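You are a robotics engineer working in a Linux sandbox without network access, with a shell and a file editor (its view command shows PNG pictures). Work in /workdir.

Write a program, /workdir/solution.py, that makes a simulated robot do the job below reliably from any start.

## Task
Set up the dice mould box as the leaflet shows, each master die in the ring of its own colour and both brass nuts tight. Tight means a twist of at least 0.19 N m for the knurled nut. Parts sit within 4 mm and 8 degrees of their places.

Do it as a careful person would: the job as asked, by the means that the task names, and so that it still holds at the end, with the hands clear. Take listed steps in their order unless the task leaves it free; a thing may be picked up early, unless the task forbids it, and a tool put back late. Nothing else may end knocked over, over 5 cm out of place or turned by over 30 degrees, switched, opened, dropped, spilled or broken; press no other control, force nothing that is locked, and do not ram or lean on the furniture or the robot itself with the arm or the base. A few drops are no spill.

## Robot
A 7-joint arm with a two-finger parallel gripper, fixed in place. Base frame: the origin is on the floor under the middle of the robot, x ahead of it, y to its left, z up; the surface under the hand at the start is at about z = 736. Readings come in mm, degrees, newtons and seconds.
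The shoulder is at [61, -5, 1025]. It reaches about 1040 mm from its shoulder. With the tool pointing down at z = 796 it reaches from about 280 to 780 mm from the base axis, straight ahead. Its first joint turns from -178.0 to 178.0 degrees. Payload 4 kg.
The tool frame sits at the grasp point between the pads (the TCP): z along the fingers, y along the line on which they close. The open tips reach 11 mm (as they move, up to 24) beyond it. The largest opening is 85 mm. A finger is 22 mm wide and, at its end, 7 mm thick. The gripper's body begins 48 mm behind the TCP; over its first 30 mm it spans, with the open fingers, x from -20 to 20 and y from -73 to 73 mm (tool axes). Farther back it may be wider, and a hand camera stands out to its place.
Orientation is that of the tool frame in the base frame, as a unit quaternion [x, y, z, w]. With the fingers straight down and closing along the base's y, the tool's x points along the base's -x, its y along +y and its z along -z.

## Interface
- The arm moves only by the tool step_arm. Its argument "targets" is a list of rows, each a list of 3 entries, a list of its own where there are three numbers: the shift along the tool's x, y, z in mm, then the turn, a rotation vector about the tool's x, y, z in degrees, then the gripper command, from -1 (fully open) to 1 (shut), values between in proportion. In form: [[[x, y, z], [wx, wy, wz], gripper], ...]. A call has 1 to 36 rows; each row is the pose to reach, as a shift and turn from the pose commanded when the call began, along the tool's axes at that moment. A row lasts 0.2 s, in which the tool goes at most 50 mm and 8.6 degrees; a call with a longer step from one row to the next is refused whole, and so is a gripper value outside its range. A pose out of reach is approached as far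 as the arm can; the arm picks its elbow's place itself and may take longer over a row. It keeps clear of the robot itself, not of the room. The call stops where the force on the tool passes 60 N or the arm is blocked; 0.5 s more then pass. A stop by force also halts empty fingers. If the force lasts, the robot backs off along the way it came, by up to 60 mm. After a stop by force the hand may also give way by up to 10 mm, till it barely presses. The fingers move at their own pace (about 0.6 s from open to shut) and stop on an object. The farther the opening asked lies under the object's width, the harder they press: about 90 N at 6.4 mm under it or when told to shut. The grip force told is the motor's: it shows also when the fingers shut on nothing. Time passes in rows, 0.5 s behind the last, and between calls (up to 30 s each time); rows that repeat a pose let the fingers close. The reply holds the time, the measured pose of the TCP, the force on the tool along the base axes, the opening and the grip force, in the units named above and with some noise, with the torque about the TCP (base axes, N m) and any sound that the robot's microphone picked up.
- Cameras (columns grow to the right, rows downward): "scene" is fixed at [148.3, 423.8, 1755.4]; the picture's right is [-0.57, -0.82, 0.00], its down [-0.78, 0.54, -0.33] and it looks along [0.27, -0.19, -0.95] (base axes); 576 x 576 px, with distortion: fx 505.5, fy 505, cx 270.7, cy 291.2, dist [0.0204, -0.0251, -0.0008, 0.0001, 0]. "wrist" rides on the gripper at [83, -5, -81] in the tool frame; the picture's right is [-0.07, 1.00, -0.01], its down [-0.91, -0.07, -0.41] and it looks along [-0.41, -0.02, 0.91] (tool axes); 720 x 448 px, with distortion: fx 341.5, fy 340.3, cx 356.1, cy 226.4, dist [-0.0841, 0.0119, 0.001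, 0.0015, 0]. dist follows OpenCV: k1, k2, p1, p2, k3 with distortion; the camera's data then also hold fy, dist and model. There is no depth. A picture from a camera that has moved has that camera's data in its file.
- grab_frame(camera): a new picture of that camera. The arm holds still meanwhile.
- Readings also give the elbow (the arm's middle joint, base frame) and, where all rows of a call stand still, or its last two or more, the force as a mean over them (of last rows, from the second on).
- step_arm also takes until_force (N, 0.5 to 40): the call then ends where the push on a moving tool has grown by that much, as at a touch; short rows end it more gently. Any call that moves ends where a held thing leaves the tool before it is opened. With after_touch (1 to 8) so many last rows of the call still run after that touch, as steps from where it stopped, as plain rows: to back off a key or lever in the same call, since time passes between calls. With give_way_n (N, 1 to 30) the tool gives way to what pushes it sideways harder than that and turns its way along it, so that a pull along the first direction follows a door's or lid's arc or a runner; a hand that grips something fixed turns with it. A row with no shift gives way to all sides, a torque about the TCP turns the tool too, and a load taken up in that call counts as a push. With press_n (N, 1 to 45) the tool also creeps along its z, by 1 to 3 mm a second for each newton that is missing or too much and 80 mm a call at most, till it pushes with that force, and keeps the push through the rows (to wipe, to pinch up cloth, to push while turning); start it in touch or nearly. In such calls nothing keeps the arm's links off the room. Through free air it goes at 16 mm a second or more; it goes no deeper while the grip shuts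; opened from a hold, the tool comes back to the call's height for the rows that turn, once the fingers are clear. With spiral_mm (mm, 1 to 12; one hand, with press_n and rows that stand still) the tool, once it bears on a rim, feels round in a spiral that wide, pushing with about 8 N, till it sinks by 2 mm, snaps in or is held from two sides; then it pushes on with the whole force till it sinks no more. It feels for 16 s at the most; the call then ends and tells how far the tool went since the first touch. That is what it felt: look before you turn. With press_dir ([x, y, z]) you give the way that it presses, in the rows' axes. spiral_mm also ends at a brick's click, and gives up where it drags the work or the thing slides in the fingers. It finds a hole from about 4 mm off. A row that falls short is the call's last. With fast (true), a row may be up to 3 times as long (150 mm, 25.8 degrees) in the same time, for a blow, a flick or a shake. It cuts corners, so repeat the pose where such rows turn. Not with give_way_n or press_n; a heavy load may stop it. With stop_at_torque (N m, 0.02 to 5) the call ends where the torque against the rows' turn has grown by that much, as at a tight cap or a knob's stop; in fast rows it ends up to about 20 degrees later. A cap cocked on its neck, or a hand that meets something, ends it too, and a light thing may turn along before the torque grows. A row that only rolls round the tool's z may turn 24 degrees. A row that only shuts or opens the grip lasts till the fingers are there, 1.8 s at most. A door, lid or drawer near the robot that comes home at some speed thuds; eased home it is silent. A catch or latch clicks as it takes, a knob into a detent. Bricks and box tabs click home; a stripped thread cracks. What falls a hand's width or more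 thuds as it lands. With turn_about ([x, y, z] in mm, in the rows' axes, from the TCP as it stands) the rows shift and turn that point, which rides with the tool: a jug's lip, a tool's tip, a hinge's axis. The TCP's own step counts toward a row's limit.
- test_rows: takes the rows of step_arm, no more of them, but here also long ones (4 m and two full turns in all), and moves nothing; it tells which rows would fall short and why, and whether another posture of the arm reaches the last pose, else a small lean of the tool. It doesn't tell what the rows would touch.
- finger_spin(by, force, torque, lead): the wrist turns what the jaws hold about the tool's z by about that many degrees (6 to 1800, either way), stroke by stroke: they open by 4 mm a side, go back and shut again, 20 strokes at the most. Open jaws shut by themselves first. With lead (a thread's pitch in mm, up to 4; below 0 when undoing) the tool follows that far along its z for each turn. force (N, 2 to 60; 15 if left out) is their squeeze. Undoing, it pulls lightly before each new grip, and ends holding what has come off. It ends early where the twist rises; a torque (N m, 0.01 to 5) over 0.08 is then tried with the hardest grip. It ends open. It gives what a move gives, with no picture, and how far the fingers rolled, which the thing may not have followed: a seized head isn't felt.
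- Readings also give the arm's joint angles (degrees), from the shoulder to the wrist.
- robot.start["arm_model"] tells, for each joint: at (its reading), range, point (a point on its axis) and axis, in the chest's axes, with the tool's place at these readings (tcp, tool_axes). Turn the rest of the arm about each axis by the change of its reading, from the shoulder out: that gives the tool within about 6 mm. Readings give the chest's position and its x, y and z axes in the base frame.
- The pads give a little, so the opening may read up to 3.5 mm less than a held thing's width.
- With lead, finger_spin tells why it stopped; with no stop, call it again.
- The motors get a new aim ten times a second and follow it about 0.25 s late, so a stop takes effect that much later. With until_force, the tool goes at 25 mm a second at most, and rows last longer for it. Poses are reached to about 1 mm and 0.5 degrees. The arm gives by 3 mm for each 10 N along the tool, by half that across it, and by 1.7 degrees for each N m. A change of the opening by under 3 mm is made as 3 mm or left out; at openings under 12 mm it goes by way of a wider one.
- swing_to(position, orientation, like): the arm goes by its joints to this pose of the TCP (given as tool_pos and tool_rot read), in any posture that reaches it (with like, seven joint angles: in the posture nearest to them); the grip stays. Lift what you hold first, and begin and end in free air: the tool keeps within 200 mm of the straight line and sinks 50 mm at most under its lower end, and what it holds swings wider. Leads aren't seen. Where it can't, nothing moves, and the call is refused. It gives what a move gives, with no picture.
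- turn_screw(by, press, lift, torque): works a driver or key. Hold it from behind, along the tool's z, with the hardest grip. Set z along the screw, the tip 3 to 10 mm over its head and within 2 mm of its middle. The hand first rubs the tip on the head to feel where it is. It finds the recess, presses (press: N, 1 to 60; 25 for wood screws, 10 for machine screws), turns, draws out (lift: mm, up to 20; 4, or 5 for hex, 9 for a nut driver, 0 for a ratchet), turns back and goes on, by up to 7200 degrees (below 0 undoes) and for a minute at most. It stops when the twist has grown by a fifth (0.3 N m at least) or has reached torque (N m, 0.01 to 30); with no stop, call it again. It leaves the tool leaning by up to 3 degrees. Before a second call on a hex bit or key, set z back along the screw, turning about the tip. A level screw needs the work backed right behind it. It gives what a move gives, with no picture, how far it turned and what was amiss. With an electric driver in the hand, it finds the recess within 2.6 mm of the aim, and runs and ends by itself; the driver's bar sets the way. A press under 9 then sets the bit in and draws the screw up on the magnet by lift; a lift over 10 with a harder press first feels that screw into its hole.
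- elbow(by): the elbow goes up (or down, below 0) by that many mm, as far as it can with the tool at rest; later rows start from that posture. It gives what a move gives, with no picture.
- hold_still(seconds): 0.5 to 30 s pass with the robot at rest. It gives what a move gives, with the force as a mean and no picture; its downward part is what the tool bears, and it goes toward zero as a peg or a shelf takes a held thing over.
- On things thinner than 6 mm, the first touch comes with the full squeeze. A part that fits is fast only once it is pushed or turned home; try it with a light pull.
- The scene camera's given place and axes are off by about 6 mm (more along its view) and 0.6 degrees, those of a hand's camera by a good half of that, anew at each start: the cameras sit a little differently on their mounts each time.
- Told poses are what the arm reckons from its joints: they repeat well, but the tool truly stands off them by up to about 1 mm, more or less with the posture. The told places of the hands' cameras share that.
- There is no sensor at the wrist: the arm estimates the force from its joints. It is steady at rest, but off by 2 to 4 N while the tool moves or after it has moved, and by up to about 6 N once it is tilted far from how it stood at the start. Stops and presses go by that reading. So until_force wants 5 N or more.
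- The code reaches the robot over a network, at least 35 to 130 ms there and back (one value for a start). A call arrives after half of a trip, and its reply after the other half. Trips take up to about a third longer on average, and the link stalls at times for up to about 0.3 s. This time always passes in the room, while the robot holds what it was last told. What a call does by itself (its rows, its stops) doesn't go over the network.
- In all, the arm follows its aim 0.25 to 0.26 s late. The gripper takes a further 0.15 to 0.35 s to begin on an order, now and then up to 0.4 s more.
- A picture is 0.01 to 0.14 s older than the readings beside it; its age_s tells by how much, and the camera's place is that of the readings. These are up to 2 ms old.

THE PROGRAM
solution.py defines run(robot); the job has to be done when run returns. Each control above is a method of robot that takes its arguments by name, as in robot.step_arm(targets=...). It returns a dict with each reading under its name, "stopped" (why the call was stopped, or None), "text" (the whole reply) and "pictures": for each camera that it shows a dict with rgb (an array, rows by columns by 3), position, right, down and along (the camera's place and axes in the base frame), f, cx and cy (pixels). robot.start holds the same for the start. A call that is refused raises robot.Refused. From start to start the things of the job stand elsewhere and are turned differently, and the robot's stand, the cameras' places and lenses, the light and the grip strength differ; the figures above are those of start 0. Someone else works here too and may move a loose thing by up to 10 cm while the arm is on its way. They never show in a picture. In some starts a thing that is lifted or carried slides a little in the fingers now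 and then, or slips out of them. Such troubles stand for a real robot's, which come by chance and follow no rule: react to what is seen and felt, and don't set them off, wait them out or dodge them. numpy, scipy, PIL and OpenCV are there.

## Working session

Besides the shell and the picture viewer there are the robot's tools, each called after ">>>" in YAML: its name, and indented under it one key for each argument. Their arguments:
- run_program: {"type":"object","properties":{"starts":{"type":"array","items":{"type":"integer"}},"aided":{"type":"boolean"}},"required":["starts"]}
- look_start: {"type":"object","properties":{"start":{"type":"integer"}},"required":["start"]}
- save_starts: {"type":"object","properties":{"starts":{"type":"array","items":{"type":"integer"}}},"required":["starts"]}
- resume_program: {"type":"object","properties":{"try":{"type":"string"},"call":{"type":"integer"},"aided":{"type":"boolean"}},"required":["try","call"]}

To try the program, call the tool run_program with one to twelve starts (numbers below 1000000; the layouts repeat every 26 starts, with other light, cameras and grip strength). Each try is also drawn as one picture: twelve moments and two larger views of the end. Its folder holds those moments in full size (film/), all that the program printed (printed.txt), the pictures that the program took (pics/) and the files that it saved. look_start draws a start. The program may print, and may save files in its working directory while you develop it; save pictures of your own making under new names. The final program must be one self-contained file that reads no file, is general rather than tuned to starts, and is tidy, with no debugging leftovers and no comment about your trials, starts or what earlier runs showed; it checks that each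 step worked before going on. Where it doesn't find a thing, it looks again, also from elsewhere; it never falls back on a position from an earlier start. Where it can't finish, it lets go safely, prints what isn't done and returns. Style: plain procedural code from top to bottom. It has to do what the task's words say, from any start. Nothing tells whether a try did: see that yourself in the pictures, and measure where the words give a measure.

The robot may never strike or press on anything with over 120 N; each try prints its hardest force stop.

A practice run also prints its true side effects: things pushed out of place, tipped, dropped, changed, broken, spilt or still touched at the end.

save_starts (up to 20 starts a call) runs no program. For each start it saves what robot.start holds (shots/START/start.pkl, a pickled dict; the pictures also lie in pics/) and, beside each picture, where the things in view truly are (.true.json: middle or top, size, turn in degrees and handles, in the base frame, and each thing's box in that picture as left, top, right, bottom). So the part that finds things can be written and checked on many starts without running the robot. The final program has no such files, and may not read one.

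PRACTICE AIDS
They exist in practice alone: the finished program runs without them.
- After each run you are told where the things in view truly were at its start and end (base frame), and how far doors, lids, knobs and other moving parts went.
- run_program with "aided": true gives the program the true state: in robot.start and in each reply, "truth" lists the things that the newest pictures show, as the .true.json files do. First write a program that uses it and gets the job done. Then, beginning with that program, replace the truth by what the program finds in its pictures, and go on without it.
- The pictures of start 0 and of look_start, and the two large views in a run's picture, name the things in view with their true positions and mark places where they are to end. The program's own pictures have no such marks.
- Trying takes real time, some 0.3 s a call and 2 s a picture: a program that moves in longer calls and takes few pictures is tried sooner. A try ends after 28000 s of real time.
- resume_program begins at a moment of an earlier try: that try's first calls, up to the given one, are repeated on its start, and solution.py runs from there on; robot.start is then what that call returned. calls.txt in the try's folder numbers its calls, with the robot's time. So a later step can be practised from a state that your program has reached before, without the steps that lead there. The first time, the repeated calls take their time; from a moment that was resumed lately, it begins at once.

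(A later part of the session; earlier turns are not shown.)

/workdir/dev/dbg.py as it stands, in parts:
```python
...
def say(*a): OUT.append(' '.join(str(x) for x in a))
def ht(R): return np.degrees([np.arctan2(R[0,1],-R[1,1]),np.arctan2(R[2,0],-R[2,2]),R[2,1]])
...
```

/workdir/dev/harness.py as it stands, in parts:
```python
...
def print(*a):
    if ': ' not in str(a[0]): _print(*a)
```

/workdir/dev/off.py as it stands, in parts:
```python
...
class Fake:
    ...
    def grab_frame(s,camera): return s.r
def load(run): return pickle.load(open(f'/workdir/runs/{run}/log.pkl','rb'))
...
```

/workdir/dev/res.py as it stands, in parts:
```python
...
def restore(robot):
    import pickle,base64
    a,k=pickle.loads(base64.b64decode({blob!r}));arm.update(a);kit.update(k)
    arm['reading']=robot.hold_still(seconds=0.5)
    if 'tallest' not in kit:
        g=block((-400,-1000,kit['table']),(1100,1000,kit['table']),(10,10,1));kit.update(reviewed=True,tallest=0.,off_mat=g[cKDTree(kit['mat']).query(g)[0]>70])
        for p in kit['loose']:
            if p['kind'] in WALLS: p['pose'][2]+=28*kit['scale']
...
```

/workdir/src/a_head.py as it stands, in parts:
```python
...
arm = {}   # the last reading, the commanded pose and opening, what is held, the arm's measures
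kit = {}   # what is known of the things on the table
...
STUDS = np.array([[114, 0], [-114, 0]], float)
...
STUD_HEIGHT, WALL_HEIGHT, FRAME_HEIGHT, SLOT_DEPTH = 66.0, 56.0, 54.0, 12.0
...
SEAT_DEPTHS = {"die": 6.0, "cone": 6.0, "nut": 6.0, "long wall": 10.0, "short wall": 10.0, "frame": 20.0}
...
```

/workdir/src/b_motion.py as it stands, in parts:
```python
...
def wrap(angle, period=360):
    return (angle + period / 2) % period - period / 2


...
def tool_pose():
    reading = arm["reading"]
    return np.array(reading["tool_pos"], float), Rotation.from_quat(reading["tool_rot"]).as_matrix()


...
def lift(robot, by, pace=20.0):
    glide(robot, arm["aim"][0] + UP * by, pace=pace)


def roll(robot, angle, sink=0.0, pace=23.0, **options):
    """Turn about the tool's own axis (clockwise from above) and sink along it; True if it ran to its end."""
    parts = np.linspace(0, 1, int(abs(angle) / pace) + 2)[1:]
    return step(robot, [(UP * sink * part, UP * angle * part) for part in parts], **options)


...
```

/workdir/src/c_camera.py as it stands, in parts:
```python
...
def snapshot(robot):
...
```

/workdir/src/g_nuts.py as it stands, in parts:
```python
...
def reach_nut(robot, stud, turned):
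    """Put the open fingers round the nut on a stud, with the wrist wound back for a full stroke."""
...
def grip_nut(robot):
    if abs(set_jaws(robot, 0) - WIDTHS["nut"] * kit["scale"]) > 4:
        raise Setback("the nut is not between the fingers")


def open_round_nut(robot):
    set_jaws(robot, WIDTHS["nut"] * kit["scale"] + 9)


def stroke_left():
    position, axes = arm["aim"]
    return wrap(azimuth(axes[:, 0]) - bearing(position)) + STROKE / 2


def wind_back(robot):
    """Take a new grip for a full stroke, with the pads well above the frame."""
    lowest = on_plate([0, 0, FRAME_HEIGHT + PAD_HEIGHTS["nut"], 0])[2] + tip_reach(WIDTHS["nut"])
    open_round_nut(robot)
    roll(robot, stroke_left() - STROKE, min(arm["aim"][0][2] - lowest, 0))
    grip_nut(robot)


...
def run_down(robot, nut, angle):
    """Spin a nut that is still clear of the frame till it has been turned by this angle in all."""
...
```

```bash
cd /workdir; cat src/g_nuts.py src/z_run.py; cat dev/mk.sh; cat dev/harness.py; cat dev/inj.py; cat dev/dbg.py 2>/dev/null || cat src/dbg.py; ls; ls runs 2>/dev/null | tail -12
```

```text
# ---------------------------------------------------------------- the nuts

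def reach_nut(robot, stud, turned):
    """Put the open fingers round the nut on a stud, with the wrist wound back for a full stroke."""
    height = STUD_HEIGHT - SEAT_DEPTHS["nut"] + PAD_HEIGHTS["nut"] - turned / 360
    place = [*stud, max(height, FRAME_HEIGHT + PAD_HEIGHTS["nut"]), 0]
    width = WIDTHS["nut"] * kit["scale"]
    if not track_plate(look_at(robot, on_plate([*1.1 * stud, 0, 0])[:3], 300), kit["plate"]):
        find_plate_again(robot)
    position = on_plate(place)[:3] + UP * tip_reach(width)
    set_jaws(robot, width + 11)
    travel(robot, position + UP * 25, hand(bearing(position) + STROKE / 2))
    if not glide(robot, position, pace=4, until_force=9):
        raise Setback("the fingers met something on their way to the nut")


def grip_nut(robot):
    if abs(set_jaws(robot, 0) - WIDTHS["nut"] * kit["scale"]) > 4:
        raise Setback("the nut is not between the fingers")


def open_round_nut(robot):
    set_jaws(robot, WIDTHS["nut"] * kit["scale"] + 9)


def stroke_left():
    position, axes = arm["aim"]
    return wrap(azimuth(axes[:, 0]) - bearing(position)) + STROKE / 2


def wind_back(robot):
    """Take a new grip for a full stroke, with the pads well above the frame."""
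    lowest = on_plate([0, 0, FRAME_HEIGHT + PAD_HEIGHTS["nut"], 0])[2] + tip_reach(WIDTHS["nut"])
    open_round_nut(robot)
    roll(robot, stroke_left() - STROKE, min(arm["aim"][0][2] - lowest, 0))
    grip_nut(robot)


def bear_down(robot):
    """Lean on the nut as hard as the grip allows, so that the plate does not turn along."""
    roll(robot, 0, min(arm["reading"]["grip_force"] / 2.2, 18))


def ease_off(robot):
    glide(robot, np.r_[arm["aim"][0][:2], tool_pose()[0][2]])


def run_down(robot, nut, angle):
    """Spin a nut that is still clear of the frame till it has been turned by this angle in all."""
    while nut["turned"] < angle - 5:
        if stroke_left() < 30:
            wind_back(robot)
        stroke = min(stroke_left(), angle - nut["turned"])
        before = stroke_left()
        free = roll(robot, stroke, stroke / 360, stop_at_torque=0.35)
        nut["turned"] += before - stroke_left()
        if not free:
            return


def bears_twist(robot, twist):
    """Turn on in small steps for as long as the nut resists; True once the noisy readings show it to bear well over this twist."""
    twists = []
    while stroke_left() > 0 and (len(twists) < 4 or np.mean(twists[-3:]) > 0.12):
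        roll(robot, 2.0)
        twists.append(arm["reading"]["torque"][2])
        if any(sum(twists[-count:]) / count > margin * twist for count, margin in ((1, 3.7), (3, 2.4), (8, 1.85), (14, 1.65))):
            say('# twists OK', twists)
            return True
    say('# twists', twists)
    return False


def tighten(robot, nut, twist):
    """Turn a nut slowly till it bears this twist."""
    tight = False
    while not tight:
        if nut["turned"] > 3600:
            raise Setback("the nut does not come tight")
        if stroke_left() < 50:
            wind_back(robot)
        before = stroke_left()
        bear_down(robot)
        if not roll(robot, before - 35, before / 360, pace=8, stop_at_torque=0.28):
            bear_down(robot)
            tight = bears_twist(robot, twist)
        ease_off(robot)
        nut["turned"] += before - stroke_left()
    say('# NOTE turned', nut["turned"], (tool_pose()[0][2] - tip_reach(arm["reading"]["gripper_width"]) - kit["plate"][2]) / kit["scale"])


def work_nut(robot, nut, twist, ease=0.0):
    """Run a nut down till it is just clear of the frame; if asked, tighten it to a twist and ease it again by an angle."""
    reach_nut(robot, nut["stud"], nut["turned"])
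    grip_nut(robot)
    run_down(robot, nut, ((STUD_HEIGHT - FRAME_HEIGHT) * kit["scale"] - SEAT_DEPTHS["nut"] - 1.3) * 360)
    if twist:
        tighten(robot, nut, twist)
    if ease:
        if stroke_left() > STROKE - ease:
            open_round_nut(robot)
            roll(robot, ease)
            grip_nut(robot)
        bear_down(robot)
        roll(robot, -ease, pace=8)
        ease_off(robot)
    open_round_nut(robot)
    snapshot(robot)  #DBG
    lift(robot, 55)


# ---------------------------------------------------------------- the job

def fitting(places):
    return [(f"fitting the {kind} die" if kind in DICE else f"fitting a {kind}", fit_part, kind, place) for kind, place in places]


def steps():
    """The leaflet's steps in their order, as name, action and arguments.

    The dice and cones are checked, and put right if need be, till the frame covers them. The nuts are drawn
    down in turn, since a nut that is tightened alone lifts the frame's other end.
    """
    inside = fitting([(colour, [*SOCKETS[kit["rings"].index(colour)], -SEAT_DEPTHS["die"], 0]) for colour in DICE] +
                     [("cone", [*hole, -SEAT_DEPTHS["cone"], 0]) for hole in CONE_HOLES])
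    middle = WALL_HEIGHT / 2 - SEAT_DEPTHS["long wall"]
    to_do = list(inside)
    for item in fitting([("long wall", [0, side * GROOVE[1], middle, 0]) for side in (1, -1)] +
                        [("short wall", [side * GROOVE[0], 0, middle, 90]) for side in (1, -1)] + [("frame", [0, 0, FRAME_HEIGHT, 0])]):
        to_do += [("checking the dice and cones", review)] + inside + [item]
    first, second = (dict(stud=stud, turned=0.0) for stud in STUDS)
    return to_do + fitting([("nut", [*stud, STUD_HEIGHT - SEAT_DEPTHS["nut"], 0]) for stud in STUDS]) + [
        ("running the first nut down", work_nut, first, 0.0),
        ("running the second nut down", work_nut, second, 0.7 * TIGHT, 100.0),
        ("tightening the first nut", work_nut, first, TIGHT),
        ("tightening the second nut", work_nut, second, TIGHT)]


def run(robot):
    learn_arm(robot.start)
    scene = robot.start["pictures"]["scene"]
    middle = scene["position"] + np.array(scene["along"]) * (ROUGH_TABLE - scene["position"][2]) / scene["along"][2]
    kit.clear()
    kit.update(table=ROUGH_TABLE, middle=middle, scale=1.0, tallest=0.0, off_mat=np.zeros((0, 3)),
               loose=[], fitted=[], doubtful=[], surveys=0, reviewed=False)
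    if not persist(robot, "finding the kit", survey):
        print("Nothing is done: the mould plate was not found.")
        return
    say('# kit', kit['plate'], arm['mount_error'], kit['rings'], *['\n#  %s %s %.2f' % (p['kind'], p['pose'][:2], p['fitness']) for p in kit['loose']])
    to_do = steps()
    while to_do and persist(robot, *to_do[0]):
        to_do.pop(0)
    persist(robot, "clearing the hand", look_at, kit["plate"][:3], 330)
    if to_do:
        print("Not done: " + ", ".join(dict.fromkeys(item[0] for item in to_do if not is_fitted(item[-1]))))
    else:
        print("The mould box is set up and both nuts are tight.")
cd /workdir; cat src/[a-z]_*.py $1 dev/dbg.py > solution.py; python3 dev/chk.py
SEED=1;WHEN=(0.5,6);CHANCE={'long wall':.5,'short wall':.5,'frame':.8,'nut':.5,'die':.5,'cone':.5}
ATTEMPTS=10
_persist=persist
FAILED=[]
def persist(robot,name,action,*a):
    if action is fit_part and a[1] in FAILED: return True
    if len(FAILED)>1 or FAILED and action is work_nut: return False
    ok=_persist(robot,name,action,*a)
    if not ok and action is fit_part: FAILED.append(a[1]);say('# NOTE GAVE UP',name);_print('GAVE UP',name);return True
    return ok
_print=print
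def print(*a):
    if ': ' not in str(a[0]): _print(*a)


# ---- development: emulated slips
INJ=dict(held=None,due=None,rng=None,n={})
def inject(s,name,k):
    r=s.r;h=arm.get('held')
    if not h or name not in('step_arm','swing_to'): return None
    if INJ['rng'] is None: INJ['rng']=np.random.default_rng(SEED+int(abs(kit['plate'][0])))
    rng=INJ['rng'];clock=arm['reading']['clock']
    if h is not INJ['held']:
        key=len(kit['fitted']);INJ['held']=h;INJ['due']=None
        if not INJ['n'].get(key) and rng.random()<CHANCE.get(shape_of(h['part']['kind']),0): INJ['due']=clock+rng.uniform(*WHEN);INJ['n'][key]=1
    if INJ['due'] is None: return None
    g=float(np.clip(1-arm['opening']/42.5,-1,1));o=float(np.clip(1-(h['width']+9)/42.5,-1,1));p0,R0=tool_pose()
    if name=='step_arm':
        rows=k['targets'];T=max(.2*len(rows),np.linalg.norm(rows[-1][0])/25 if 'until_force' in k else 0)+.6
        if clock+T<INJ['due']: return None
        i=int(np.clip((INJ['due']-clock)/T,0,.99)*len(rows));rows=(rows+[rows[-1]]*3)[:i+3]
        r.step_arm(**dict(k,targets=[[a,b,o if j>=i else c] for j,(a,b,c) in enumerate(rows)]));s.n+=1
    else:
        p1=np.array(k['position']);R1=Rotation.from_quat(k['orientation']).as_matrix()
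        h0,h1=wrap(ht(R0)[0]-bearing(p0)),wrap(ht(R1)[0]-bearing(p1));T=1.2+max(np.linalg.norm(p1-p0)/200,abs(h1-h0)/60)
        if clock+T<INJ['due']: return None
        f=np.clip((INJ['due']-clock)/T,0,1);v=(p1-p0)*min(.05,(1-f)/4);p=p0+(p1-p0)*f-v*2
        R=hand(bearing(p)+h0+f*(h1-h0),ht(R0)[1]+f*(ht(R1)[1]-ht(R0)[1]));j=posture(p,R,2)
        if j is None: return None
        r.swing_to(position=p.tolist(),orientation=Rotation.from_matrix(R).as_quat().tolist(),like=j.tolist())
        r.step_arm(targets=[[(v*j@R).tolist(),[0,0,0],o] for j in (1,2,3,4)]);s.n+=2
    say('# NOTE injected drop of',h['part']['kind'],'in',name)
    return r.step_arm(targets=[[[0,0,0],[0,0,0],g]])


# ---- development wrapper: logs calls and pictures
import pickle,time,traceback
np.set_printoptions(precision=2,suppress=True,linewidth=170)
LOG=[];OUT=[]
def say(*a): OUT.append(' '.join(str(x) for x in a))
def ht(R): return np.degrees([np.arctan2(R[0,1],-R[1,1]),np.arctan2(R[2,0],-R[2,2]),R[2,1]])
class Spy:
    def __init__(s,r): s.r=r;s.start=r.start;s.Refused=r.Refused;s.n=0
    def __getattr__(s,name):
        def call(**k):
            r=globals().get('inject',lambda *a:0)(s,name,k) or getattr(s.r,name)(**k);s.n+=1
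            st='/'.join(f.name for f in traceback.extract_stack()[:-1] if f.name in globals() and f.name not in('run','main','step','swing','snapshot','job','persist','fit_part','glide','travel'))
            if name=='grab_frame':
                import copy
                LOG.append((st,r,arm['reading'],copy.deepcopy({a:b for a,b in arm.items() if a!='reading'}),copy.deepcopy(kit),s.n));say(s.n,'PIC',len(LOG)-1,st)
            elif 'tool_pos' in r:
                R=Rotation.from_quat(r['tool_rot']).as_matrix()
                extra=[l for l in r['text'].split('\n') if l.split(':')[0] not in ('clock','tool_pos','tool_rot','force','torque','gripper_width','grip_force','joint angles','elbow','chest position','chest axes','truth','mean force') and not l.startswith('joints allow')]
                say(s.n,name[:5],st,{a:b for a,b in k.items() if a not in('targets','position','orientation','like')} or '','t',r['clock'],'p',*r['tool_pos'],'h',*ht(R).round(1),'F',*r['force'],'T',*r['torque'],'w',r['gripper_width'],r['grip_force'],*extra)
            return r
        return call
job=run
def run(robot):
    t=time.time()
    try: job(Spy(robot))
    finally:
        pickle.dump(LOG,open('log.pkl','wb'));open('trace.txt','w').write('\n'.join(OUT)+'\n');print('real',round(time.time()-t))
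__pycache__
dev
m1.png
m2.png
m3.png
pics
runs
shots
solution.py
src
src_bak1
src_bak2
src_old
start0
025_start109
026_start104
027_start104
028_start200
028_start201
028_start202
028_start203
028_start204
028_start205
028_start206
028_start207
029_start202
```

```bash
cd /workdir; cat dev/tr.sh; grep -n "^## \|twists\|NOTE turned\|# plate" runs/028_start204/trace.txt | tail -32 | cut -c1-220
```

```text
# tr.sh run from to : compact trace
awk -v a=$2 -v b=$3 '$1+0>0{n=$1} n>=a&&n<=b' /workdir/runs/$1/trace.txt | sed -E 's/step_ //; s/work_nut\///; s/\/roll//; s/; the commanded.*//; s/stopped in row/STOP/; s/: the force on the tool changed by as much as was asked//; s/ t [0-9.]+ p / p /; s/stop_at_torque/sat/;s/until_force/uf/' | cut -c1-${4:-150}
1471:# plate [ 0.08 -0.21 -0.15 -0.06] 0.95
1479:# plate [-0.1   0.03 -0.01  0.05] 1.0
1480:##  fitting a nut 2478.2
1511:# plate [ 0.28  0.05  0.21 -0.03] 0.97
1519:# plate [ 0.04  0.63  0.21 -0.15] 1.0
1521:##  fitting a nut 2551.2
1618:# plate [-0.08 -0.15  0.07  0.02] 0.97
1626:# plate [ 0.11 -0.16  0.11 -0.01] 0.97
1628:##  running the first nut down 2755.9
1632:# plate [ 0.09 -0.07  0.06  0.01] 1.07
1658:##  running the second nut down 2825.1
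1662:# plate [-0.58 -0.14  0.24 -0.66] 1.03
1705:# twists [0.17, 0.23, 0.22, 0.21, 0.22, 0.12, 0.08, -0.02]
1714:# twists [-0.08, -0.01, 0.02, 0.0]
1728:# twists [0.04, 0.05, 0.17, 0.18, 0.05, 0.09]
1743:# twists OK [0.17, 0.1, 0.25, 0.31, 0.22, 0.27, 0.23, 0.15, 0.34, 0.23]
1745:# NOTE turned 1946.802752809056 60.076156956938796
1755:##  tightening the first nut 2981.4
1759:# plate [-1.47 -0.76  0.    0.21] 0.03
1762:# plate [-0.22  0.63  0.15 -0.51] 0.6
1781:# twists [0.04, 0.0, -0.01, -0.17]
1790:# twists [0.09, 0.05, 0.06, -0.02]
1799:# twists [0.04, 0.08, 0.2, 0.04]
1811:# twists [0.17, 0.26, 0.18, 0.24, 0.19, 0.12, 0.04]
1817:# twists OK [0.86]
1819:# NOTE turned 1792.8034546136405 59.53946681980031
1823:##  tightening the second nut 3058.4
1827:# plate [ 1.76 -6.41 -0.01 -1.28] 0.15
1830:# plate [-0.41 -0.62  0.09  0.18] 0.63
1845:# twists OK [0.08, -0.02, 0.15, 0.37, 0.49, 0.56]
1847:# NOTE turned 2202.0020153268442 61.14953723121576
1851:##  clearing the hand 3093.8
```

```bash
cd /workdir; for r in runs/02*; do if grep -q "twists" $r/trace.txt 2>/dev/null; then echo $r; grep "twists\|NOTE turned" $r/trace.txt | cut -c1-200; fi; done | head -90
```

```text
runs/020_start102
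# twists OK [0.14, 0.38, 0.33, 0.29, 0.22, 0.48, 0.37, 0.32, 0.41]
# NOTE turned 1321.8612675815673 64.33413485335033
# twists [-0.24, -0.35, -0.06, -0.06]
# twists [-0.04, 0.05, 0.11, 0.13]
# twists [0.01, 0.08, 0.15, 0.06]
# twists OK [0.06, 0.2, 0.27, 0.3, 0.38, 0.51, 0.5]
# NOTE turned 2074.450272475567 60.69741982692088
runs/020_start105
# twists OK [0.06, 0.43, 0.83, 1.26]
# NOTE turned 2073.824926625613 62.08063890605244
# twists OK [0.24, 0.55, 0.81]
# NOTE turned 2026.4283419226722 62.05279999080065
runs/022_start101
# twists OK [0.49, 0.37, 0.48, 0.35, 0.4, 0.58, 0.57]
# NOTE turned 1963.6190195653764 62.335942977282
# twists OK [0.67, 0.69, 0.71]
# NOTE turned 1776.9695350399033 62.6321085849519
# twists OK [0.35, 0.44, 0.39, 0.3, 0.42, 0.36, 0.34, 0.32]
# NOTE turned 2053.2930526922864 61.720241415701324
runs/022_start102
# twists OK [0.12, 0.09, 0.15, 0.19, 0.06, 0.31, 0.23, 0.27, 0.38, 0.22, 0.4, 0.56, 0.6]
# NOTE turned 2089.1861273515387 61.19880166983796
# twists [0.02, 0.18, 0.52, 0.43, 0.23, 0.23, 0.03, -0.11]
# twists OK [0.5, 0.99]
# NOTE turned 2044.135740160561 58.22412533052966
# twists OK [0.22, 0.16, 0.22, 0.21, 0.26, 0.53, 0.48, 0.59]
# NOTE turned 2129.814639338776 61.51932690681291
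runs/022_start103
# twists [0.24, 0.25, 0.29, 0.37, 0.28, 0.23, 0.16, 0.13, 0.03]
# twists OK [0.56, 0.57, 0.58]
# NOTE turned 2237.9242135127215 60.775332825868134
# twists [0.22, 0.11, 0.15, 0.09]
# twists [0.2, 0.19, 0.16, 0.2, 0.15, 0.11, 0.15, 0.0]
# twists OK [0.67, 0.78]
# NOTE turned 2166.6246977805326 61.36580855232225
# twists OK [0.42, 0.51, 0.65]
# NOTE turned 2273.0616619426773 61.273647014109414
runs/022_start109
# twists [-0.01, -0.09, -0.12, -0.05]
# twists OK [0.01, 0.28, 0.35, 0.15, 0.22, 0.29, 0.1, 0.17, 0.18, 0.24, 0.35, 0.28, 0.25, 0.26, 0.28, 0.29, 0.26, 0.29, 0.24, 0.45, 0.55, 0.39]
# NOTE turned 2658.5548910981856 59.3765398935612
# twists OK [0.33, 0.27, 0.32, 0.46, 0.43, 0.45, 0.32, 0.41]
# NOTE turned 1610.5268407443073 64.57871776567553
# twists OK [0.03, 0.05, 0.22, 0.29, 0.24, 0.14, 0.19, 0.41, 0.39, 0.46, 0.41, 0.46, 0.37]
# NOTE turned 2736.32131510691 62.758818382456084
runs/022_start110
# twists [0.13, 0.22, 0.07, 0.05]
# twists [0.02, -0.01, 0.09, 0.16]
# twists OK [0.03, 0.19, 0.11, 0.24, 0.18, 0.12, 0.25, 0.26, 0.37, 0.26, 0.33, 0.35, 0.34, 0.29, 0.35, 0.42, 0.3, 0.32, 0.24, 0.39, 0.53]
# NOTE turned 2715.1315546447295 59.01568752698039
runs/022_start112
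# twists [0.15, 0.29, 0.06, 0.1, 0.16]
# twists OK [0.23, 0.21, 0.2, 0.26, 0.32, 0.4, 0.19, 0.2, 0.36, 0.42, 0.37, 0.45, 0.65]
# NOTE turned 2316.4434885614355 59.77495807572998
# twists OK [-0.1, 0.46, 0.28, 0.41, -0.1, 0.29, 0.46, 0.35, 0.68]
# NOTE turned 2181.061845430882 60.51163789994813
# twists [0.1, -0.02, 0.23, 0.27, 0.46, 0.08, 0.21, 0.37, 0.04, -0.16]
# twists OK [0.77]
# NOTE turned 2577.59374903326 58.937311842035655
runs/027_start104
# twists OK [0.16, 0.13, 0.16, 0.18, 0.21, 0.16, 0.28, 0.3, 0.19, 0.31, 0.35]
# NOTE turned 2303.1371595078517 61.417574024837165
# twists OK [0.25, 0.11, 0.0, 0.27, 0.22, 0.14, 0.28, 0.25, 0.35, 0.23, 0.36, 0.19, 0.23, 0.4, 0.34, 0.42, 0.55, 0.44]
# NOTE turned 2162.433442235563 62.07229839795353
# twists OK [0.27, 0.31, 0.22, 0.32, 0.42, 0.44, 0.51]
# NOTE turned 2324.8561064976857 62.07229839795353
runs/028_start201
# twists [-0.03, 0.11, 0.1, -0.04]
# twists [0.02, -0.04, -0.04, -0.05]
# twists [0.13, -0.11, -0.04, 0.17]
# twists [-0.07, 0.24, 0.18, 0.07, 0.04]
# twists [0.0, 0.08, 0.11, 0.15]
# twists OK [0.28, 0.19, 0.31, 0.3, 0.24, 0.31, 0.3, 0.33]
# NOTE turned 2592.222217927042 53.135865511745266
# twists [0.13, 0.29, 0.1, 0.15, 0.23, 0.31, 0.2, 0.12, 0.19, 0.39, 0.31, 0.46, 0.24, 0.05, 0.03]
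# twists [-0.05, -0.1, 0.07, -0.15]
# twists [-0.08, 0.11, 0.06, 0.16]
# twists [0.03, -0.02, 0.06, -0.04]
# twists [-0.04, 0.0, 0.1, 0.2]
# twists OK [0.1, 0.51, 0.72]
# NOTE turned 2382.4221968805373 53.93127422436261
# twists OK [0.4, 0.51, 0.27, 0.39, 0.61, 0.72]
# NOTE turned 2646.4857120258835 53.48523710419971
runs/028_start204
# twists [0.17, 0.23, 0.22, 0.21, 0.22, 0.12, 0.08, -0.02]
# twists [-0.08, -0.01, 0.02, 0.0]
# twists [0.04, 0.05, 0.17, 0.18, 0.05, 0.09]
# twists OK [0.17, 0.1, 0.25, 0.31, 0.22, 0.27, 0.23, 0.15, 0.34, 0.23]
# NOTE turned 1946.802752809056 60.076156956938796
```

```bash
cd /workdir; sed -n 1628,1851p runs/028_start204/trace.txt | grep -v "bears_twist\|set_jaws" | sed -E 's/step_ //; s/work_nut\///; s/\/roll//; s/; the commanded.*//; s/stopped in row/STOP/; s/: the force on the tool changed by as much as was asked//; s/ t [0-9.]+ p / p /; s/stop_at_torque/sat/;s/until_force/uf/; s/: the torque.*//' | cut -c1-170 | head -125
```

```text
##  running the first nut down 2755.9
1275 reach_nut/look_at  p 234.1 -545.7 925.4 h -72.9 -0.1 0.1 F 0.2 2.0 -1.7 T -0.16 0.02 -0.19 w 34.0 0.0
1276 swing reach_nut/look_at  p 133.5 -303.5 1007.6 h -71.8 25.3 -0.1 F 0.2 0.8 -0.8 T -0.13 -0.03 -0.2 w 34.0 0.0
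1277 PIC 229 reach_nut/look_at
# plate [ 0.09 -0.07  0.06  0.01] 1.07
1279 swing reach_nut  p 172.5 -342.9 925.0 h 71.9 0.2 0.1 F 0.2 1.5 -0.5 T -0.21 -0.09 -0.15 w 36.8 0.0
1280 reach_nut  p 172.7 -343.1 879.0 h 71.9 0.3 0.0 F -0.2 1.2 -1.4 T -0.2 0.09 -0.14 w 36.8 0.0
1281 reach_nut {'uf': 9} p 172.6 -342.6 854.0 h 71.9 0.3 0.0 F -0.6 1.5 -1.5 T -0.11 -0.23 -0.05 w 36.8 0.0
1283 run_down {'sat': 0.35} p 172.9 -343.6 853.7 h 143.8 -0.0 0.3 F 1.2 2.2 -1.4 T -0.13 0.1 -0.13 w 24.4 85.0
1285 run_down/wind_back  p 172.6 -343.4 853.4 h 72.3 -0.1 0.2 F -0.8 1.0 -0.4 T -0.01 -0.28 -0.13 w 34.0 0.0
1287 run_down {'sat': 0.35} p 173.1 -342.2 852.8 h 144.0 -0.1 0.1 F -0.1 3.7 2.0 T -0.13 0.04 -0.27 w 25.2 84.7
1289 run_down/wind_back  p 173.0 -343.4 852.2 h 72.3 0.1 0.2 F -0.3 1.1 -0.8 T -0.07 -0.1 -0.06 w 33.6 0.0
1291 run_down {'sat': 0.35} p 173.3 -342.9 851.8 h 143.9 0.0 0.1 F 0.1 2.3 -0.6 T -0.01 -0.18 -0.12 w 23.2 84.9
1293 run_down/wind_back  p 172.6 -344.0 851.5 h 72.4 0.2 0.1 F -0.4 1.1 -1.1 T -0.18 -0.05 -0.14 w 34.0 0.1
1295 run_down {'sat': 0.35} p 172.7 -342.9 850.9 h 144.1 -0.1 0.1 F 0.6 2.6 -1.4 T -0.14 -0.08 -0.12 w 25.2 84.5
1297 run_down/wind_back  p 172.0 -343.3 850.7 h 72.2 0.1 0.1 F 0.7 1.6 -0.1 T -0.22 0.03 -0.15 w 33.6 0.1
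1299 run_down {'sat': 0.35} p 173.4 -343.1 850.2 h -172.7 -0.2 -0.1 F -0.2 1.6 -1.9 T 0.12 -0.05 -0.28 w 24.4 83.8
1301 PIC 230 work_nut
1302 lift  p 172.5 -342.5 905.2 h -172.5 -0.2 -0.2 F -0.1 1.5 -1.8 T -0.15 -0.13 -0.14 w 34.0 0.0
##  running the second nut down 2825.1
1303 reach_nut/look_at  p 172.2 -343.1 925.8 h -172.5 -0.1 -0.1 F -0.6 2.1 -2.3 T -0.26 -0.22 -0.19 w 34.0 0.0
1304 swing reach_nut/look_at  p 202.7 -527.0 1007.4 h -72.3 25.4 0.1 F 0.0 0.4 -1.5 T -0.16 -0.01 -0.24 w 34.0 0.0
1305 PIC 231 reach_nut/look_at
# plate [-0.58 -0.14  0.24 -0.66] 1.03
1307 swing reach_nut  p 233.2 -546.7 925.4 h 71.4 0.1 0.2 F 0.8 0.1 -1.0 T -0.09 0.06 -0.13 w 36.8 0.0
1308 reach_nut  p 233.0 -546.1 878.6 h 71.4 0.1 0.2 F -0.6 1.3 -0.1 T -0.15 -0.07 -0.15 w 36.8 0.0
1309 reach_nut {'uf': 9} p 233.5 -546.9 853.7 h 71.4 0.1 0.2 F -0.3 1.8 -0.4 T -0.2 -0.09 -0.11 w 36.8 0.1
1311 run_down {'sat': 0.35} p 233.4 -546.7 853.2 h 143.4 0.1 0.2 F 0.0 1.8 -1.4 T -0.19 -0.04 -0.15 w 24.8 84.4
1313 run_down/wind_back  p 233.0 -546.4 853.2 h 71.6 -0.1 0.1 F 0.0 0.8 -1.9 T 0.01 -0.13 -0.13 w 33.6 0.0
1315 run_down {'sat': 0.35} p 233.0 -546.8 852.9 h 143.5 0.0 0.0 F -0.4 1.4 -1.2 T 0.09 -0.05 -0.17 w 23.7 84.7
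1317 run_down/wind_back  p 232.8 -547.0 853.2 h 71.7 -0.1 0.1 F -0.1 0.7 -0.6 T -0.03 -0.08 -0.26 w 33.2 0.0
1319 run_down {'sat': 0.35} p 233.0 -546.8 851.9 h 143.5 0.1 0.1 F -0.9 2.3 -0.7 T -0.25 -0.08 -0.07 w 25.2 84.6
1321 run_down/wind_back  p 232.8 -546.7 852.3 h 71.6 -0.1 0.2 F 0.9 1.4 -1.0 T -0.19 0.14 -0.12 w 33.6 0.0
1323 run_down {'sat': 0.35} p 233.2 -546.8 851.2 h 143.6 -0.2 0.2 F 0.5 2.4 -2.1 T -0.13 -0.12 -0.12 w 23.9 85.0
1325 run_down/wind_back  p 232.8 -546.9 851.6 h 71.7 -0.1 0.1 F -1.3 0.6 -1.2 T 0.11 -0.3 -0.18 w 33.6 0.1
1327 run_down {'sat': 0.35} p 232.5 -545.4 850.7 h -173.3 -0.1 0.1 F -1.4 2.2 1.9 T 0.1 -0.16 -0.15 w 24.8 84.6
1329 tighten/wind_back  p 232.6 -547.2 850.2 h 71.6 0.1 0.3 F 0.1 1.8 -0.6 T -0.14 0.0 -0.07 w 33.2 0.0
1331 tighten/bear_down  p 234.2 -549.0 849.8 h 71.4 -0.4 0.3 F -2.0 2.9 25.6 T 0.25 0.04 -0.07 w 24.8 84.9
1332 tighten {'sat': 0.28} p 237.7 -551.1 848.9 h 178.9 -0.4 -0.9 F 3.8 2.0 20.2 T 0.01 0.0 -0.06 w 24.8 84.6
1333 tighten/ease_off  p 233.1 -547.5 849.0 h 178.6 -0.1 -0.8 F -0.6 -0.8 -1.6 T -0.32 -0.34 -0.19 w 24.8 84.8
1335 tighten/wind_back  p 232.9 -547.1 849.2 h 71.8 -0.1 0.1 F -0.3 1.3 -2.2 T -0.08 -0.08 0.0 w 33.2 0.1
1337 tighten/bear_down  p 233.9 -548.2 848.8 h 71.8 -0.4 0.1 F -2.5 5.5 27.1 T 0.05 0.23 0.0 w 24.8 84.5
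1338 tighten {'sat': 0.28} p 233.5 -549.2 847.7 h -140.7 0.4 -0.4 F -0.6 1.8 -1.4 T -0.01 -0.13 0.03 w 24.8 84.4 STOP 28
1339 tighten/bear_down  p 233.9 -552.9 848.0 h -140.7 0.7 -0.6 F -2.9 4.3 25.4 T 0.33 -0.06 0.03 w 24.8 84.3
# twists [0.17, 0.23, 0.22, 0.21, 0.22, 0.12, 0.08, -0.02]
1348 tighten/ease_off  p 233.5 -551.3 847.3 h -156.6 0.2 -0.9 F 2.0 -1.7 -1.0 T -0.09 0.03 -0.15 w 23.9 84.7
1349 tighten/bear_down  p 233.7 -551.9 847.1 h -156.7 0.4 -1.0 F -2.3 5.1 26.1 T 0.31 0.1 -0.19 w 23.9 84.7
1350 tighten {'sat': 0.28} p 233.3 -551.1 846.9 h -161.9 0.2 -0.8 F -1.9 2.2 0.0 T 0.04 -0.4 -0.17 w 23.7 85.3 STOP 3
1351 tighten/bear_down  p 234.6 -554.9 846.6 h -161.8 0.4 -1.0 F -0.5 3.8 25.0 T 0.54 0.2 -0.13 w 23.7 84.5
# twists [-0.08, -0.01, 0.02, 0.0]
1356 tighten/ease_off  p 233.9 -553.7 846.7 h -170.0 0.6 -1.1 F 1.6 -2.1 -0.2 T 0.02 0.06 -0.16 w 23.7 84.7
1358 tighten/wind_back  p 233.9 -552.3 848.2 h 71.3 -0.9 0.1 F 0.3 1.0 -0.9 T -0.04 -0.09 -0.12 w 34.0 0.1
1360 tighten/bear_down  p 234.1 -554.3 848.5 h 71.4 -1.3 0.3 F -1.6 3.8 26.0 T 0.3 0.1 -0.04 w 25.2 84.7
1361 tighten {'sat': 0.28} p 234.6 -555.5 848.4 h 66.8 -1.6 0.7 F 0.2 0.9 1.0 T -0.11 -0.12 -0.26 w 25.2 84.5 STOP 3
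1362 tighten/bear_down  p 235.4 -556.9 848.0 h 67.0 -2.1 0.8 F -1.8 4.7 27.1 T 0.1 0.13 -0.15 w 25.2 85.1
# twists [0.04, 0.05, 0.17, 0.18, 0.05, 0.09]
1369 tighten/ease_off  p 234.7 -556.4 848.0 h 54.9 -1.9 0.7 F 0.5 0.5 -0.3 T -0.26 0.14 -0.13 w 24.8 84.5
1370 tighten/bear_down  p 235.2 -557.2 847.9 h 54.8 -1.9 0.7 F -2.1 6.8 28.0 T 0.04 0.23 -0.09 w 24.8 85.3
1371 tighten {'sat': 0.28} p 236.5 -559.5 846.6 h 35.8 -1.4 1.6 F -0.4 1.5 0.7 T 0.0 -0.26 -0.14 w 23.7 85.3 STOP 4
1372 tighten/bear_down  p 237.4 -561.9 846.7 h 36.1 -1.6 1.6 F -2.3 6.1 28.0 T 0.4 0.11 -0.13 w 23.7 84.6
# twists OK [0.17, 0.1, 0.25, 0.31, 0.22, 0.27, 0.23, 0.15, 0.34, 0.23]
1383 tighten/ease_off  p 236.0 -561.0 846.4 h 16.3 -1.3 2.1 F -0.1 1.3 -0.1 T -0.31 0.06 0.06 w 23.7 84.9
# NOTE turned 1946.802752809056 60.076156956938796
1385 roll  p 237.1 -561.4 847.7 h -84.2 2.2 0.5 F 0.4 -0.2 -1.7 T 0.06 -0.06 -0.1 w 33.2 0.1
1387 bear_down  p 237.6 -564.8 846.1 h -83.7 2.8 0.4 F -2.2 5.1 25.3 T 0.25 0.01 -0.02 w 24.8 84.5
1388 roll  p 240.0 -565.3 845.1 h 15.8 -0.3 2.3 F 1.0 1.4 22.3 T 0.55 -0.27 -0.36 w 23.7 84.8
1389 ease_off  p 237.5 -561.6 845.0 h 16.0 -0.7 2.0 F 1.5 2.0 -0.9 T -0.07 -0.33 -0.15 w 23.7 84.3
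1391 PIC 232 work_nut
1392 lift  p 236.5 -561.7 900.7 h 16.0 -1.2 2.1 F 0.7 1.0 -1.2 T -0.01 0.13 -0.09 w 33.2 0.2
##  tightening the first nut 2981.4
1393 reach_nut/look_at  p 237.6 -561.5 923.4 h 16.0 -1.1 2.0 F -0.2 0.7 -2.2 T -0.03 -0.02 -0.15 w 33.2 0.0
1394 swing reach_nut/look_at  p 134.9 -303.9 1007.8 h -71.7 25.4 0.2 F 0.1 1.1 -1.8 T -0.31 -0.1 -0.2 w 33.2 0.0
1395 PIC 233 reach_nut/look_at
# plate [-1.47 -0.76  0.    0.21] 0.03
1396 swing reach_nut/find_plate_again/look_at  p 161.1 -418.0 1173.0 h -72.2 25.3 0.2 F 0.4 0.3 -2.7 T -0.02 -0.03 -0.29 w 33.2 0.0
1397 PIC 234 reach_nut/find_plate_again/look_at
# plate [-0.22  0.63  0.15 -0.51] 0.6
1399 swing reach_nut  p 46.3 -468.7 925.0 h 52.3 -0.1 0.1 F 0.6 0.5 -1.1 T 0.08 0.1 -0.09 w 36.4 0.0
1400 reach_nut  p 47.2 -468.5 875.0 h 52.3 0.0 0.0 F -0.2 1.4 -0.8 T -0.23 -0.15 -0.07 w 36.4 0.1
1401 reach_nut {'uf': 9} p 46.8 -468.5 850.2 h 52.3 0.0 0.0 F 0.6 1.1 0.5 T -0.13 -0.06 -0.09 w 36.4 0.1
1403 tighten/bear_down  p 46.5 -472.3 850.6 h 52.3 -0.5 0.3 F 0.7 5.8 30.7 T 0.17 0.12 -0.08 w 24.8 85.2
1404 tighten {'sat': 0.28} p 45.3 -472.4 849.5 h 159.6 -0.3 -0.9 F 0.5 4.6 31.9 T -0.01 0.21 0.0 w 24.8 84.4
1405 tighten/ease_off  p 46.7 -469.5 849.7 h 159.4 0.0 -0.6 F 1.9 -0.1 -1.6 T -0.44 0.14 -0.15 w 24.8 84.5
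1407 tighten/wind_back  p 46.2 -469.1 849.5 h 52.4 -0.2 0.2 F 0.6 0.5 -2.0 T 0.0 0.11 -0.13 w 33.2 0.1
1409 tighten/bear_down  p 47.0 -470.7 849.3 h 52.3 -0.7 0.2 F -1.2 6.8 33.6 T -0.07 0.02 -0.19 w 25.2 84.4
1410 tighten {'sat': 0.28} p 46.6 -471.0 848.9 h -25.3 0.1 0.6 F -0.4 2.3 -1.2 T -0.27 -0.27 -0.15 w 24.8 85.0 STOP 11
1411 tighten/bear_down  p 47.0 -475.1 849.0 h -25.1 0.1 0.9 F -2.0 4.3 33.6 T 0.29 -0.21 -0.06 w 25.2 84.5
# twists [0.04, 0.0, -0.01, -0.17]
1416 tighten/ease_off  p 47.1 -473.2 848.7 h -33.7 0.2 0.9 F -0.2 -0.4 -1.4 T -0.48 -0.16 -0.29 w 25.2 85.1
1417 tighten/bear_down  p 47.1 -473.6 848.7 h -33.4 0.3 0.9 F -1.1 7.8 33.8 T 0.0 -0.06 -0.17 w 25.2 85.1
1418 tighten {'sat': 0.28} p 47.1 -473.9 848.7 h -43.9 0.2 0.9 F -0.1 1.1 0.5 T 0.05 -0.03 -0.22 w 24.8 84.5 STOP 3
1419 tighten/bear_down  p 47.6 -477.0 848.7 h -43.6 0.3 1.1 F -1.3 5.8 33.4 T 0.36 -0.19 -0.04 w 24.8 84.8
# twists [0.09, 0.05, 0.06, -0.02]
1424 tighten/ease_off  p 47.8 -475.4 847.9 h -51.8 0.4 1.2 F 1.4 0.3 -0.7 T -0.45 0.01 -0.16 w 24.8 85.0
1425 tighten/bear_down  p 47.3 -477.6 848.3 h -51.4 0.6 1.2 F 0.6 5.9 33.3 T 0.08 -0.09 -0.14 w 24.8 84.7
1426 tighten {'sat': 0.28} p 46.5 -477.0 846.8 h -63.0 1.0 0.8 F -0.1 1.7 0.3 T -0.28 -0.14 -0.18 w 23.7 84.4 STOP 3
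1427 tighten/bear_down  p 46.8 -481.4 846.8 h -62.5 1.3 1.0 F -1.4 7.0 31.9 T 0.07 -0.37 -0.06 w 23.7 84.2
# twists [0.04, 0.08, 0.2, 0.04]
1432 tighten/ease_off  p 47.0 -479.2 846.5 h -70.6 1.6 1.3 F 1.2 0.0 -1.5 T -0.45 -0.3 -0.08 w 23.2 84.2
1433 tighten/bear_down  p 47.2 -482.0 846.8 h -70.2 1.5 1.2 F -1.6 5.9 33.2 T 0.05 -0.58 0.04 w 23.2 85.1
1434 tighten {'sat': 0.28} p 46.8 -481.8 846.7 h -73.6 1.8 0.8 F -0.1 2.8 0.2 T -0.41 -0.38 -0.07 w 23.2 84.4 STOP 2
1435 tighten/bear_down  p 47.4 -484.9 846.5 h -73.2 1.9 0.9 F -0.5 7.3 33.6 T 0.43 -0.09 -0.06 w 23.2 85.0
# twists [0.17, 0.26, 0.18, 0.24, 0.19, 0.12, 0.04]
1443 tighten/ease_off  p 47.7 -483.4 845.9 h -87.5 2.4 0.5 F 0.3 0.0 2.9 T 0.11 -0.3 -0.26 w 23.2 85.4
1444 tighten/bear_down  p 47.2 -485.7 846.0 h -87.2 2.4 0.7 F -0.3 6.9 32.6 T 0.29 -0.15 0.11 w 23.2 84.8
1445 tighten {'sat': 0.28} p 46.9 -485.5 845.8 h -88.7 2.3 0.5 F 0.8 2.2 -0.2 T -0.06 -0.05 0.05 w 23.7 84.7 STOP 2
1446 tighten/bear_down  p 47.7 -489.5 846.0 h -88.4 2.9 0.5 F -0.4 6.3 31.0 T 0.26 0.11 0.1 w 23.7 85.1
# twists OK [0.86]
1448 tighten/ease_off  p 47.5 -486.6 845.9 h -90.4 2.7 0.4 F 1.1 1.6 -1.7 T -0.51 -0.4 0.25 w 23.7 84.8
# NOTE turned 1792.8034546136405 59.53946681980031
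1450 PIC 235 work_nut
1451 lift  p 47.2 -486.7 900.9 h -90.5 2.2 0.6 F -0.5 0.4 -1.0 T -0.05 -0.21 -0.15 w 34.4 0.1
##  tightening the second nut 3058.4
1452 reach_nut/look_at  p 47.1 -486.3 924.0 h -90.5 2.2 0.6 F 1.0 2.6 -1.8 T -0.24 0.04 -0.09 w 34.4 0.1
1453 swing reach_nut/look_at  p 211.6 -538.2 1008.0 h -71.6 25.3 -0.0 F 0.3 0.6 -2.3 T -0.3 0.05 -0.18 w 34.4 0.1
1454 PIC 236 reach_nut/look_at
# plate [ 1.76 -6.41 -0.01 -1.28] 0.15
1455 swing reach_nut/find_plate_again/look_at  p 103.7 -482.5 1174.2 h -81.0 25.3 -0.1 F 0.2 0.0 -2.0 T -0.12 -0.04 -0.36 w 34.4 0.1
1456 PIC 237 reach_nut/find_plate_again/look_at
# plate [-0.41 -0.62  0.09  0.18] 0.63
1458 swing reach_nut  p 241.4 -571.4 925.8 h 71.6 0.2 -0.3 F -0.1 0.0 -1.8 T 0.1 -0.14 -0.15 w 34.4 0.1
1459 reach_nut  p 241.5 -571.5 874.9 h 71.4 0.1 -0.1 F -0.4 0.8 -0.5 T 0.05 -0.15 -0.09 w 34.4 0.0
1460 reach_nut {'uf': 9} p 240.7 -571.9 848.9 h 71.4 0.2 -0.1 F -0.6 0.7 -1.1 T 0.01 -0.16 0.0 w 34.4 0.0
1462 tighten/bear_down  p 241.9 -573.1 849.0 h 71.0 -0.4 0.1 F -2.6 8.4 25.1 T 0.32 -0.04 -0.31 w 24.4 84.2
1463 tighten {'sat': 0.28} p 245.1 -576.0 847.5 h -171.4 0.2 -0.8 F -1.7 2.1 -1.1 T -0.5 -0.07 -0.3 w 23.7 84.5 STOP 32
```

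```bash
cd /workdir; cat dev/res.py dev/gen.sh; ls dev/x*.py; tail -30 dev/$(ls -t dev | grep '^x' | head -1); sed -n '1845,1856p' runs/028_start204/trace.txt | cut -c1-170; ls runs/028_start204 runs/028_start204/film; python3 - <<'E'
import json,glob
f=sorted(glob.glob('/workdir/shots/0/pics/*scene*.true.json'))[0]
d=json.load(open(f));print(json.dumps(d)[:1500])
E
```

```text
# usage: res.py run pic file  -> solution.py with the state of that picture embedded; call restore(robot) first
import sys,pickle,base64,subprocess
L=pickle.load(open(f'/workdir/runs/{sys.argv[1]}/log.pkl','rb'));e=L[int(sys.argv[2])]
blob=base64.b64encode(pickle.dumps((e[3],e[4]))).decode()
open('/workdir/dev/_res.py','w').write(open(sys.argv[3]).read()+(open('/workdir/dev/inj.py').read()+sys.argv[4]+'\n' if sys.argv[4] else '')+f'''

def restore(robot):
    import pickle,base64
    a,k=pickle.loads(base64.b64decode({blob!r}));arm.update(a);kit.update(k)
    arm['reading']=robot.hold_still(seconds=0.5)
    if 'tallest' not in kit:
        g=block((-400,-1000,kit['table']),(1100,1000,kit['table']),(10,10,1));kit.update(reviewed=True,tallest=0.,off_mat=g[cKDTree(kit['mat']).query(g)[0]>70])
        for p in kit['loose']:
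            if p['kind'] in WALLS: p['pose'][2]+=28*kit['scale']
''')
subprocess.run(['sh','/workdir/dev/mk.sh','dev/_res.py']);print('resume at call',e[5])
# gen.sh run pic : resume the whole job from that picture
cd /workdir; python3 - <<'PY'
s=open('src/z_run.py').read()
i=s.index('    learn_arm(robot.start)');j=s.index('    to_do = steps()')
open('dev/_gen.py','w').write(s[:i]+'    restore(robot)\n'+s[j:])
PY
python3 dev/res.py $1 $2 dev/_gen.py "$3"
dev/x1.py
dev/x2.py
dev/x3.py
dev/x4.py
dev/x5.py
dev/x6.py
dev/x7.py
dev/x8.py
def run(robot):
    restore(robot)
    def show(t): r=arm['reading'];print(t,r['tool_pos'],r['joint angles'],r['elbow'],[l[:150] for l in r['text'].split('\n') if 'reach' in l])
    show('stuck');p,R=tool_pose();arm['aim']=p,R;print(posture(p,R))
    r=robot.test_rows(targets=[[(UP*60@R).tolist(),[0,0,0],-1]]);print({k:v for k,v in r.items()})
    def sw(p,R):
        try: take_reading(robot.swing_to(position=p.tolist(),orientation=Rotation.from_matrix(R).as_quat().tolist(),like=posture(p,R,2).tolist()),(p,R));show('swung')
        except robot.Refused as e: print('refused',posture(p,R,2),e)
    sw(p+UP*110,R)
    sw(np.array([192.,471,928]),hand(15,46.5))
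    sw(np.array([400.,354,930]),hand(-153.5,-30))
    sw(np.array([450.,375,930]),hand(-22.8,59.8))
# twists OK [0.08, -0.02, 0.15, 0.37, 0.49, 0.56]
1471 step_ work_nut/tighten/ease_off  t 3091.3 p 249.1 -576.2 847.4 h 177.4 -0.3 -1.1 F 2.5 2.9 -1.0 T -0.67 -0.02 0.18 w 23.7 84.6
# NOTE turned 2202.0020153268442 61.14953723121576
1472 step_ work_nut/open_round_nut/set_jaws/roll  t 3092.5 p 245.1 -576.2 847.5 h 176.3 0.1 -0.9 F -0.2 1.0 -1.5 T -0.13 -0.15 -0.28 w 33.2 0.1
1473 PIC 238 work_nut
1474 step_ work_nut/lift  t 3093.8 p 244.7 -575.7 902.8 h 176.3 0.1 -1.0 F -0.2 1.4 -2.9 T -0.09 -0.18 -0.14 w 33.2 0.1
##  clearing the hand 3093.8
1475 step_ look_at  t 3094.6 p 245.3 -575.4 924.9 h 176.3 0.1 -0.9 F -0.7 0.3 -1.7 T -0.02 -0.16 -0.11 w 33.2 0.1
1476 swing look_at  t 3100.0 p 111.1 -495.1 1042.8 h -80.8 25.3 -0.0 F -0.7 1.0 -2.6 T -0.31 -0.25 -0.06 w 33.2 0.1
1477 PIC 239 look_at
runs/028_start204:
calls.txt
film
film.png
log.pkl
pics
printed.txt
solution.py
trace.txt

runs/028_start204/film:
00_0s.png
01_65s.png
02_158s.png
03_253s.png
04_495s.png
05_764s.png
06_1057s.png
07_1302s.png
08_1789s.png
09_2212s.png
10_2867s.png
11_3100s.png
{"time_s": 0.0, "things": [{"name": "mould plate", "centre": [489.0, 135.0, 776.0], "size": [240.0, 128.0, 79.0], "yaw": 8.0, "tilt": 0, "foot_top_z": [736.0, 815.0], "box": [233, 193, 352, 306]}, {"name": "four-sided master die", "centre": [554.0, 571.0, 753.0], "size": [21.0, 21.0, 33.0], "yaw": -100.0, "tilt": 0, "foot_top_z": [736.0, 769.0], "box": [93, 328, 106, 341]}, {"name": "six-sided master die", "centre": [359.0, 445.0, 757.0], "size": [22.0, 21.0, 41.0], "yaw": 152.0, "tilt": 0, "foot_top_z": [736.0, 778.0], "box": [197, 370, 209, 383]}, {"name": "eight-sided master die", "centre": [537.0, 638.0, 756.0], "size": [21.0, 21.0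, 40.0], "yaw": -30.0, "tilt": 0, "foot_top_z": [736.0, 776.0], "box": [67, 353, 81, 365]}, {"name": "ten-sided master die", "centre": [340.0, 527.0, 756.0], "size": [21.0, 21.0, 38.0], "yaw": -93.0, "tilt": 0, "foot_top_z": [736.0, 775.0], "box": [165, 403, 179, 415]}, {"name": "percentile master die", "centre": [663.0, 478.0, 756.0], "size": [21.0, 21.0, 38.0], "yaw": -70.0, "tilt": 0, "foot_top_z": [736.0, 775.0], "box": [107, 262, 120, 276]}, {"name": "twelve-sided master die", "centre": [316.0, 360.0, 756.0], "size": [21.0, 21.0, 39.0], "yaw": 20.0, "tilt": 0, "foot_top_z": [736.0, 776.0], "box": [244, 364, 255, 377]}, {"name": "twenty-sided master die", "centre": [620.0, 536.0, 757.0], "size": [21.0, 21.0, 40.0], "yaw": -162.0, "tilt": 0, "foot_top_z": [736.0, 777.0], "box": [91, 292, 105, 306]}, {"name": "register cone", "centre": [299.0,
```

```bash
cd /workdir; cat > dev/x9.py <<'E'
def run(robot):
    restore(robot)
    def tp():
        r=robot.grab_frame(camera='scene')
        t=[t for t in r['truth'] if t['name']=='mould plate'] if isinstance(r['truth'],list) else [t for t in r['truth']['things'] if t['name']=='mould plate']
        return t[0]['centre'][:2]+[t[0]['yaw'],t[0]['tilt']] if t else [0,0,0,0]
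    def show(tag):
        r=arm['reading'];t=tp();say('@',tag,'p',*r['tool_pos'],'h',*ht(tool_pose()[1]).round(1),'F',*r['force'],'T',*r['torque'],'plate',*t);return t
    nut=dict(stud=STUDS[1],turned=0.)
    reach_nut(robot,nut['stud'],0);grip_nut(robot)
    run_down(robot, nut, ((STUD_HEIGHT - FRAME_HEIGHT) * kit["scale"] - SEAT_DEPTHS["nut"] - 1.3) * 360)
    wind_back(robot)
    for s in (0.5,0.5,3,3,3): say('@ still',s,robot.hold_still(seconds=s)['torque'])
    y0=show('start')[2]
    for i in range(40):
        if stroke_left()<30: wind_back(robot)
        roll(robot,24,24/360,pace=8);nut['turned']+=24
        if abs(wrap(show('free %d'%nut['turned'])[2]-y0))>6: break
    open_round_nut(robot);lift(robot,55);snapshot(robot)
E
python3 dev/res.py 028_start204 231 dev/x9.py ""
```

```text
resume at call 1305
```

>>> resume_program:
  try: "028_start204"
  call: 1305
  aided: true

```text
start 204: the program crashed; ended at 2832 s after 8 calls; force stops 0; side effects: the hand isn't clear of mould frame; mould nut0 was dropped, not set down; picture: runs/032_start204/film.png
truly, at the start (base frame, mm): mould plate middle [202.0, -445.0, 789.0], turned 107.0 degrees; four-sided master die middle [632.0, -348.0, 766.0], turned -179.0 degrees; six-sided master die middle [602.0, -403.0, 771.0], turned -112.0 degrees; eight-sided master die middle [541.0, -238.0, 770.0], turned -114.0 degrees; ten-sided master die middle [647.0, -558.0, 769.0], turned -129.0 degrees; percentile master die middle [336.0, -428.0, 769.0], turned 130.0 degrees; twelve-sided master die middle [521.0, -325.0, 769.0], turned -174.0 degrees; twenty-sided master die middle [565.0, -509.0, 770.0], turned 178.0 degrees; register cone middle [452.0, -436.0, 760.0], turned 158.0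 degrees; register cone middle [334.0, -564.0, 760.0], turned -29.0 degrees; register cone middle [412.0, -459.0, 760.0], turned 0.0 degrees; register cone middle [369.0, -384.0, 760.0], turned -51.0 degrees; short mould wall middle [58.0, -662.0, 780.0], turned -141.0 degrees; short mould wall middle [82.0, -693.0, 780.0], turned -141.0 degrees; long mould wall middle [107.0, -723.0, 780.0], turned -141.0 degrees; long mould wall middle [131.0, -754.0, 780.0], turned -141.0 degrees
truly, at the end (base frame, mm): mould plate middle [202.0, -445.0, 789.0], turned 106.0 degrees; four-sided master die middle [234.0, -488.0, 777.0], turned -7.0 degrees; six-sided master die middle [225.0, -456.0, 782.0], turned -148.0 degrees; eight-sided master die middle [215.0, -424.0, 781.0], turned -160.0 degrees; ten-sided master die middle [206.0, -392.0, 780.0], turned -124.0 degrees; percentile master die middle [195.0, -483.0, 780.0], turned 114.0 degrees; twelve-sided master die middle [185.0, -451.0, 781.0], turned 148.0 degrees; twenty-sided master die middle [176.0, -418.0, 781.0], turned -160.0 degrees; register cone middle [187.0, -524.0, 771.0], turned 133.0 degrees; register cone middle [388.0, -440.0, 756.0], turned -26.0 degrees; register cone middle [294.0, -485.0, 756.0], turned -34.0 degrees; short mould wall middle [226.0, -526.0, 783.0], turned 16.0 degrees; short mould wall middle [69.0, -518.0, 756.0], turned -68.0 degrees; long mould wall middle [94.0, -468.0, 752.0], turned -74.0 degrees; clamp frame middle [201.0, -445.0, 818.0], turned -74.0 degrees; knurled nut middle [299.0, -365.0, 759.0], turned 82.0 degrees
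real 11
Traceback (most recent call last):
  File "solution.py", line 1776, in run
    try: job(Spy(robot))
         ~~~^^^^^^^^^^^^
  File "solution.py", line 1730, in run
    reach_nut(robot,nut['stud'],0);grip_nut(robot)
                                   ~~~~~~~~^^^^^^^
  File "solution.py", line 1582, in grip_nut
    raise Setback("the nut is not between the fingers")
<run_path>.Setback: the nut is not between the fingers
```

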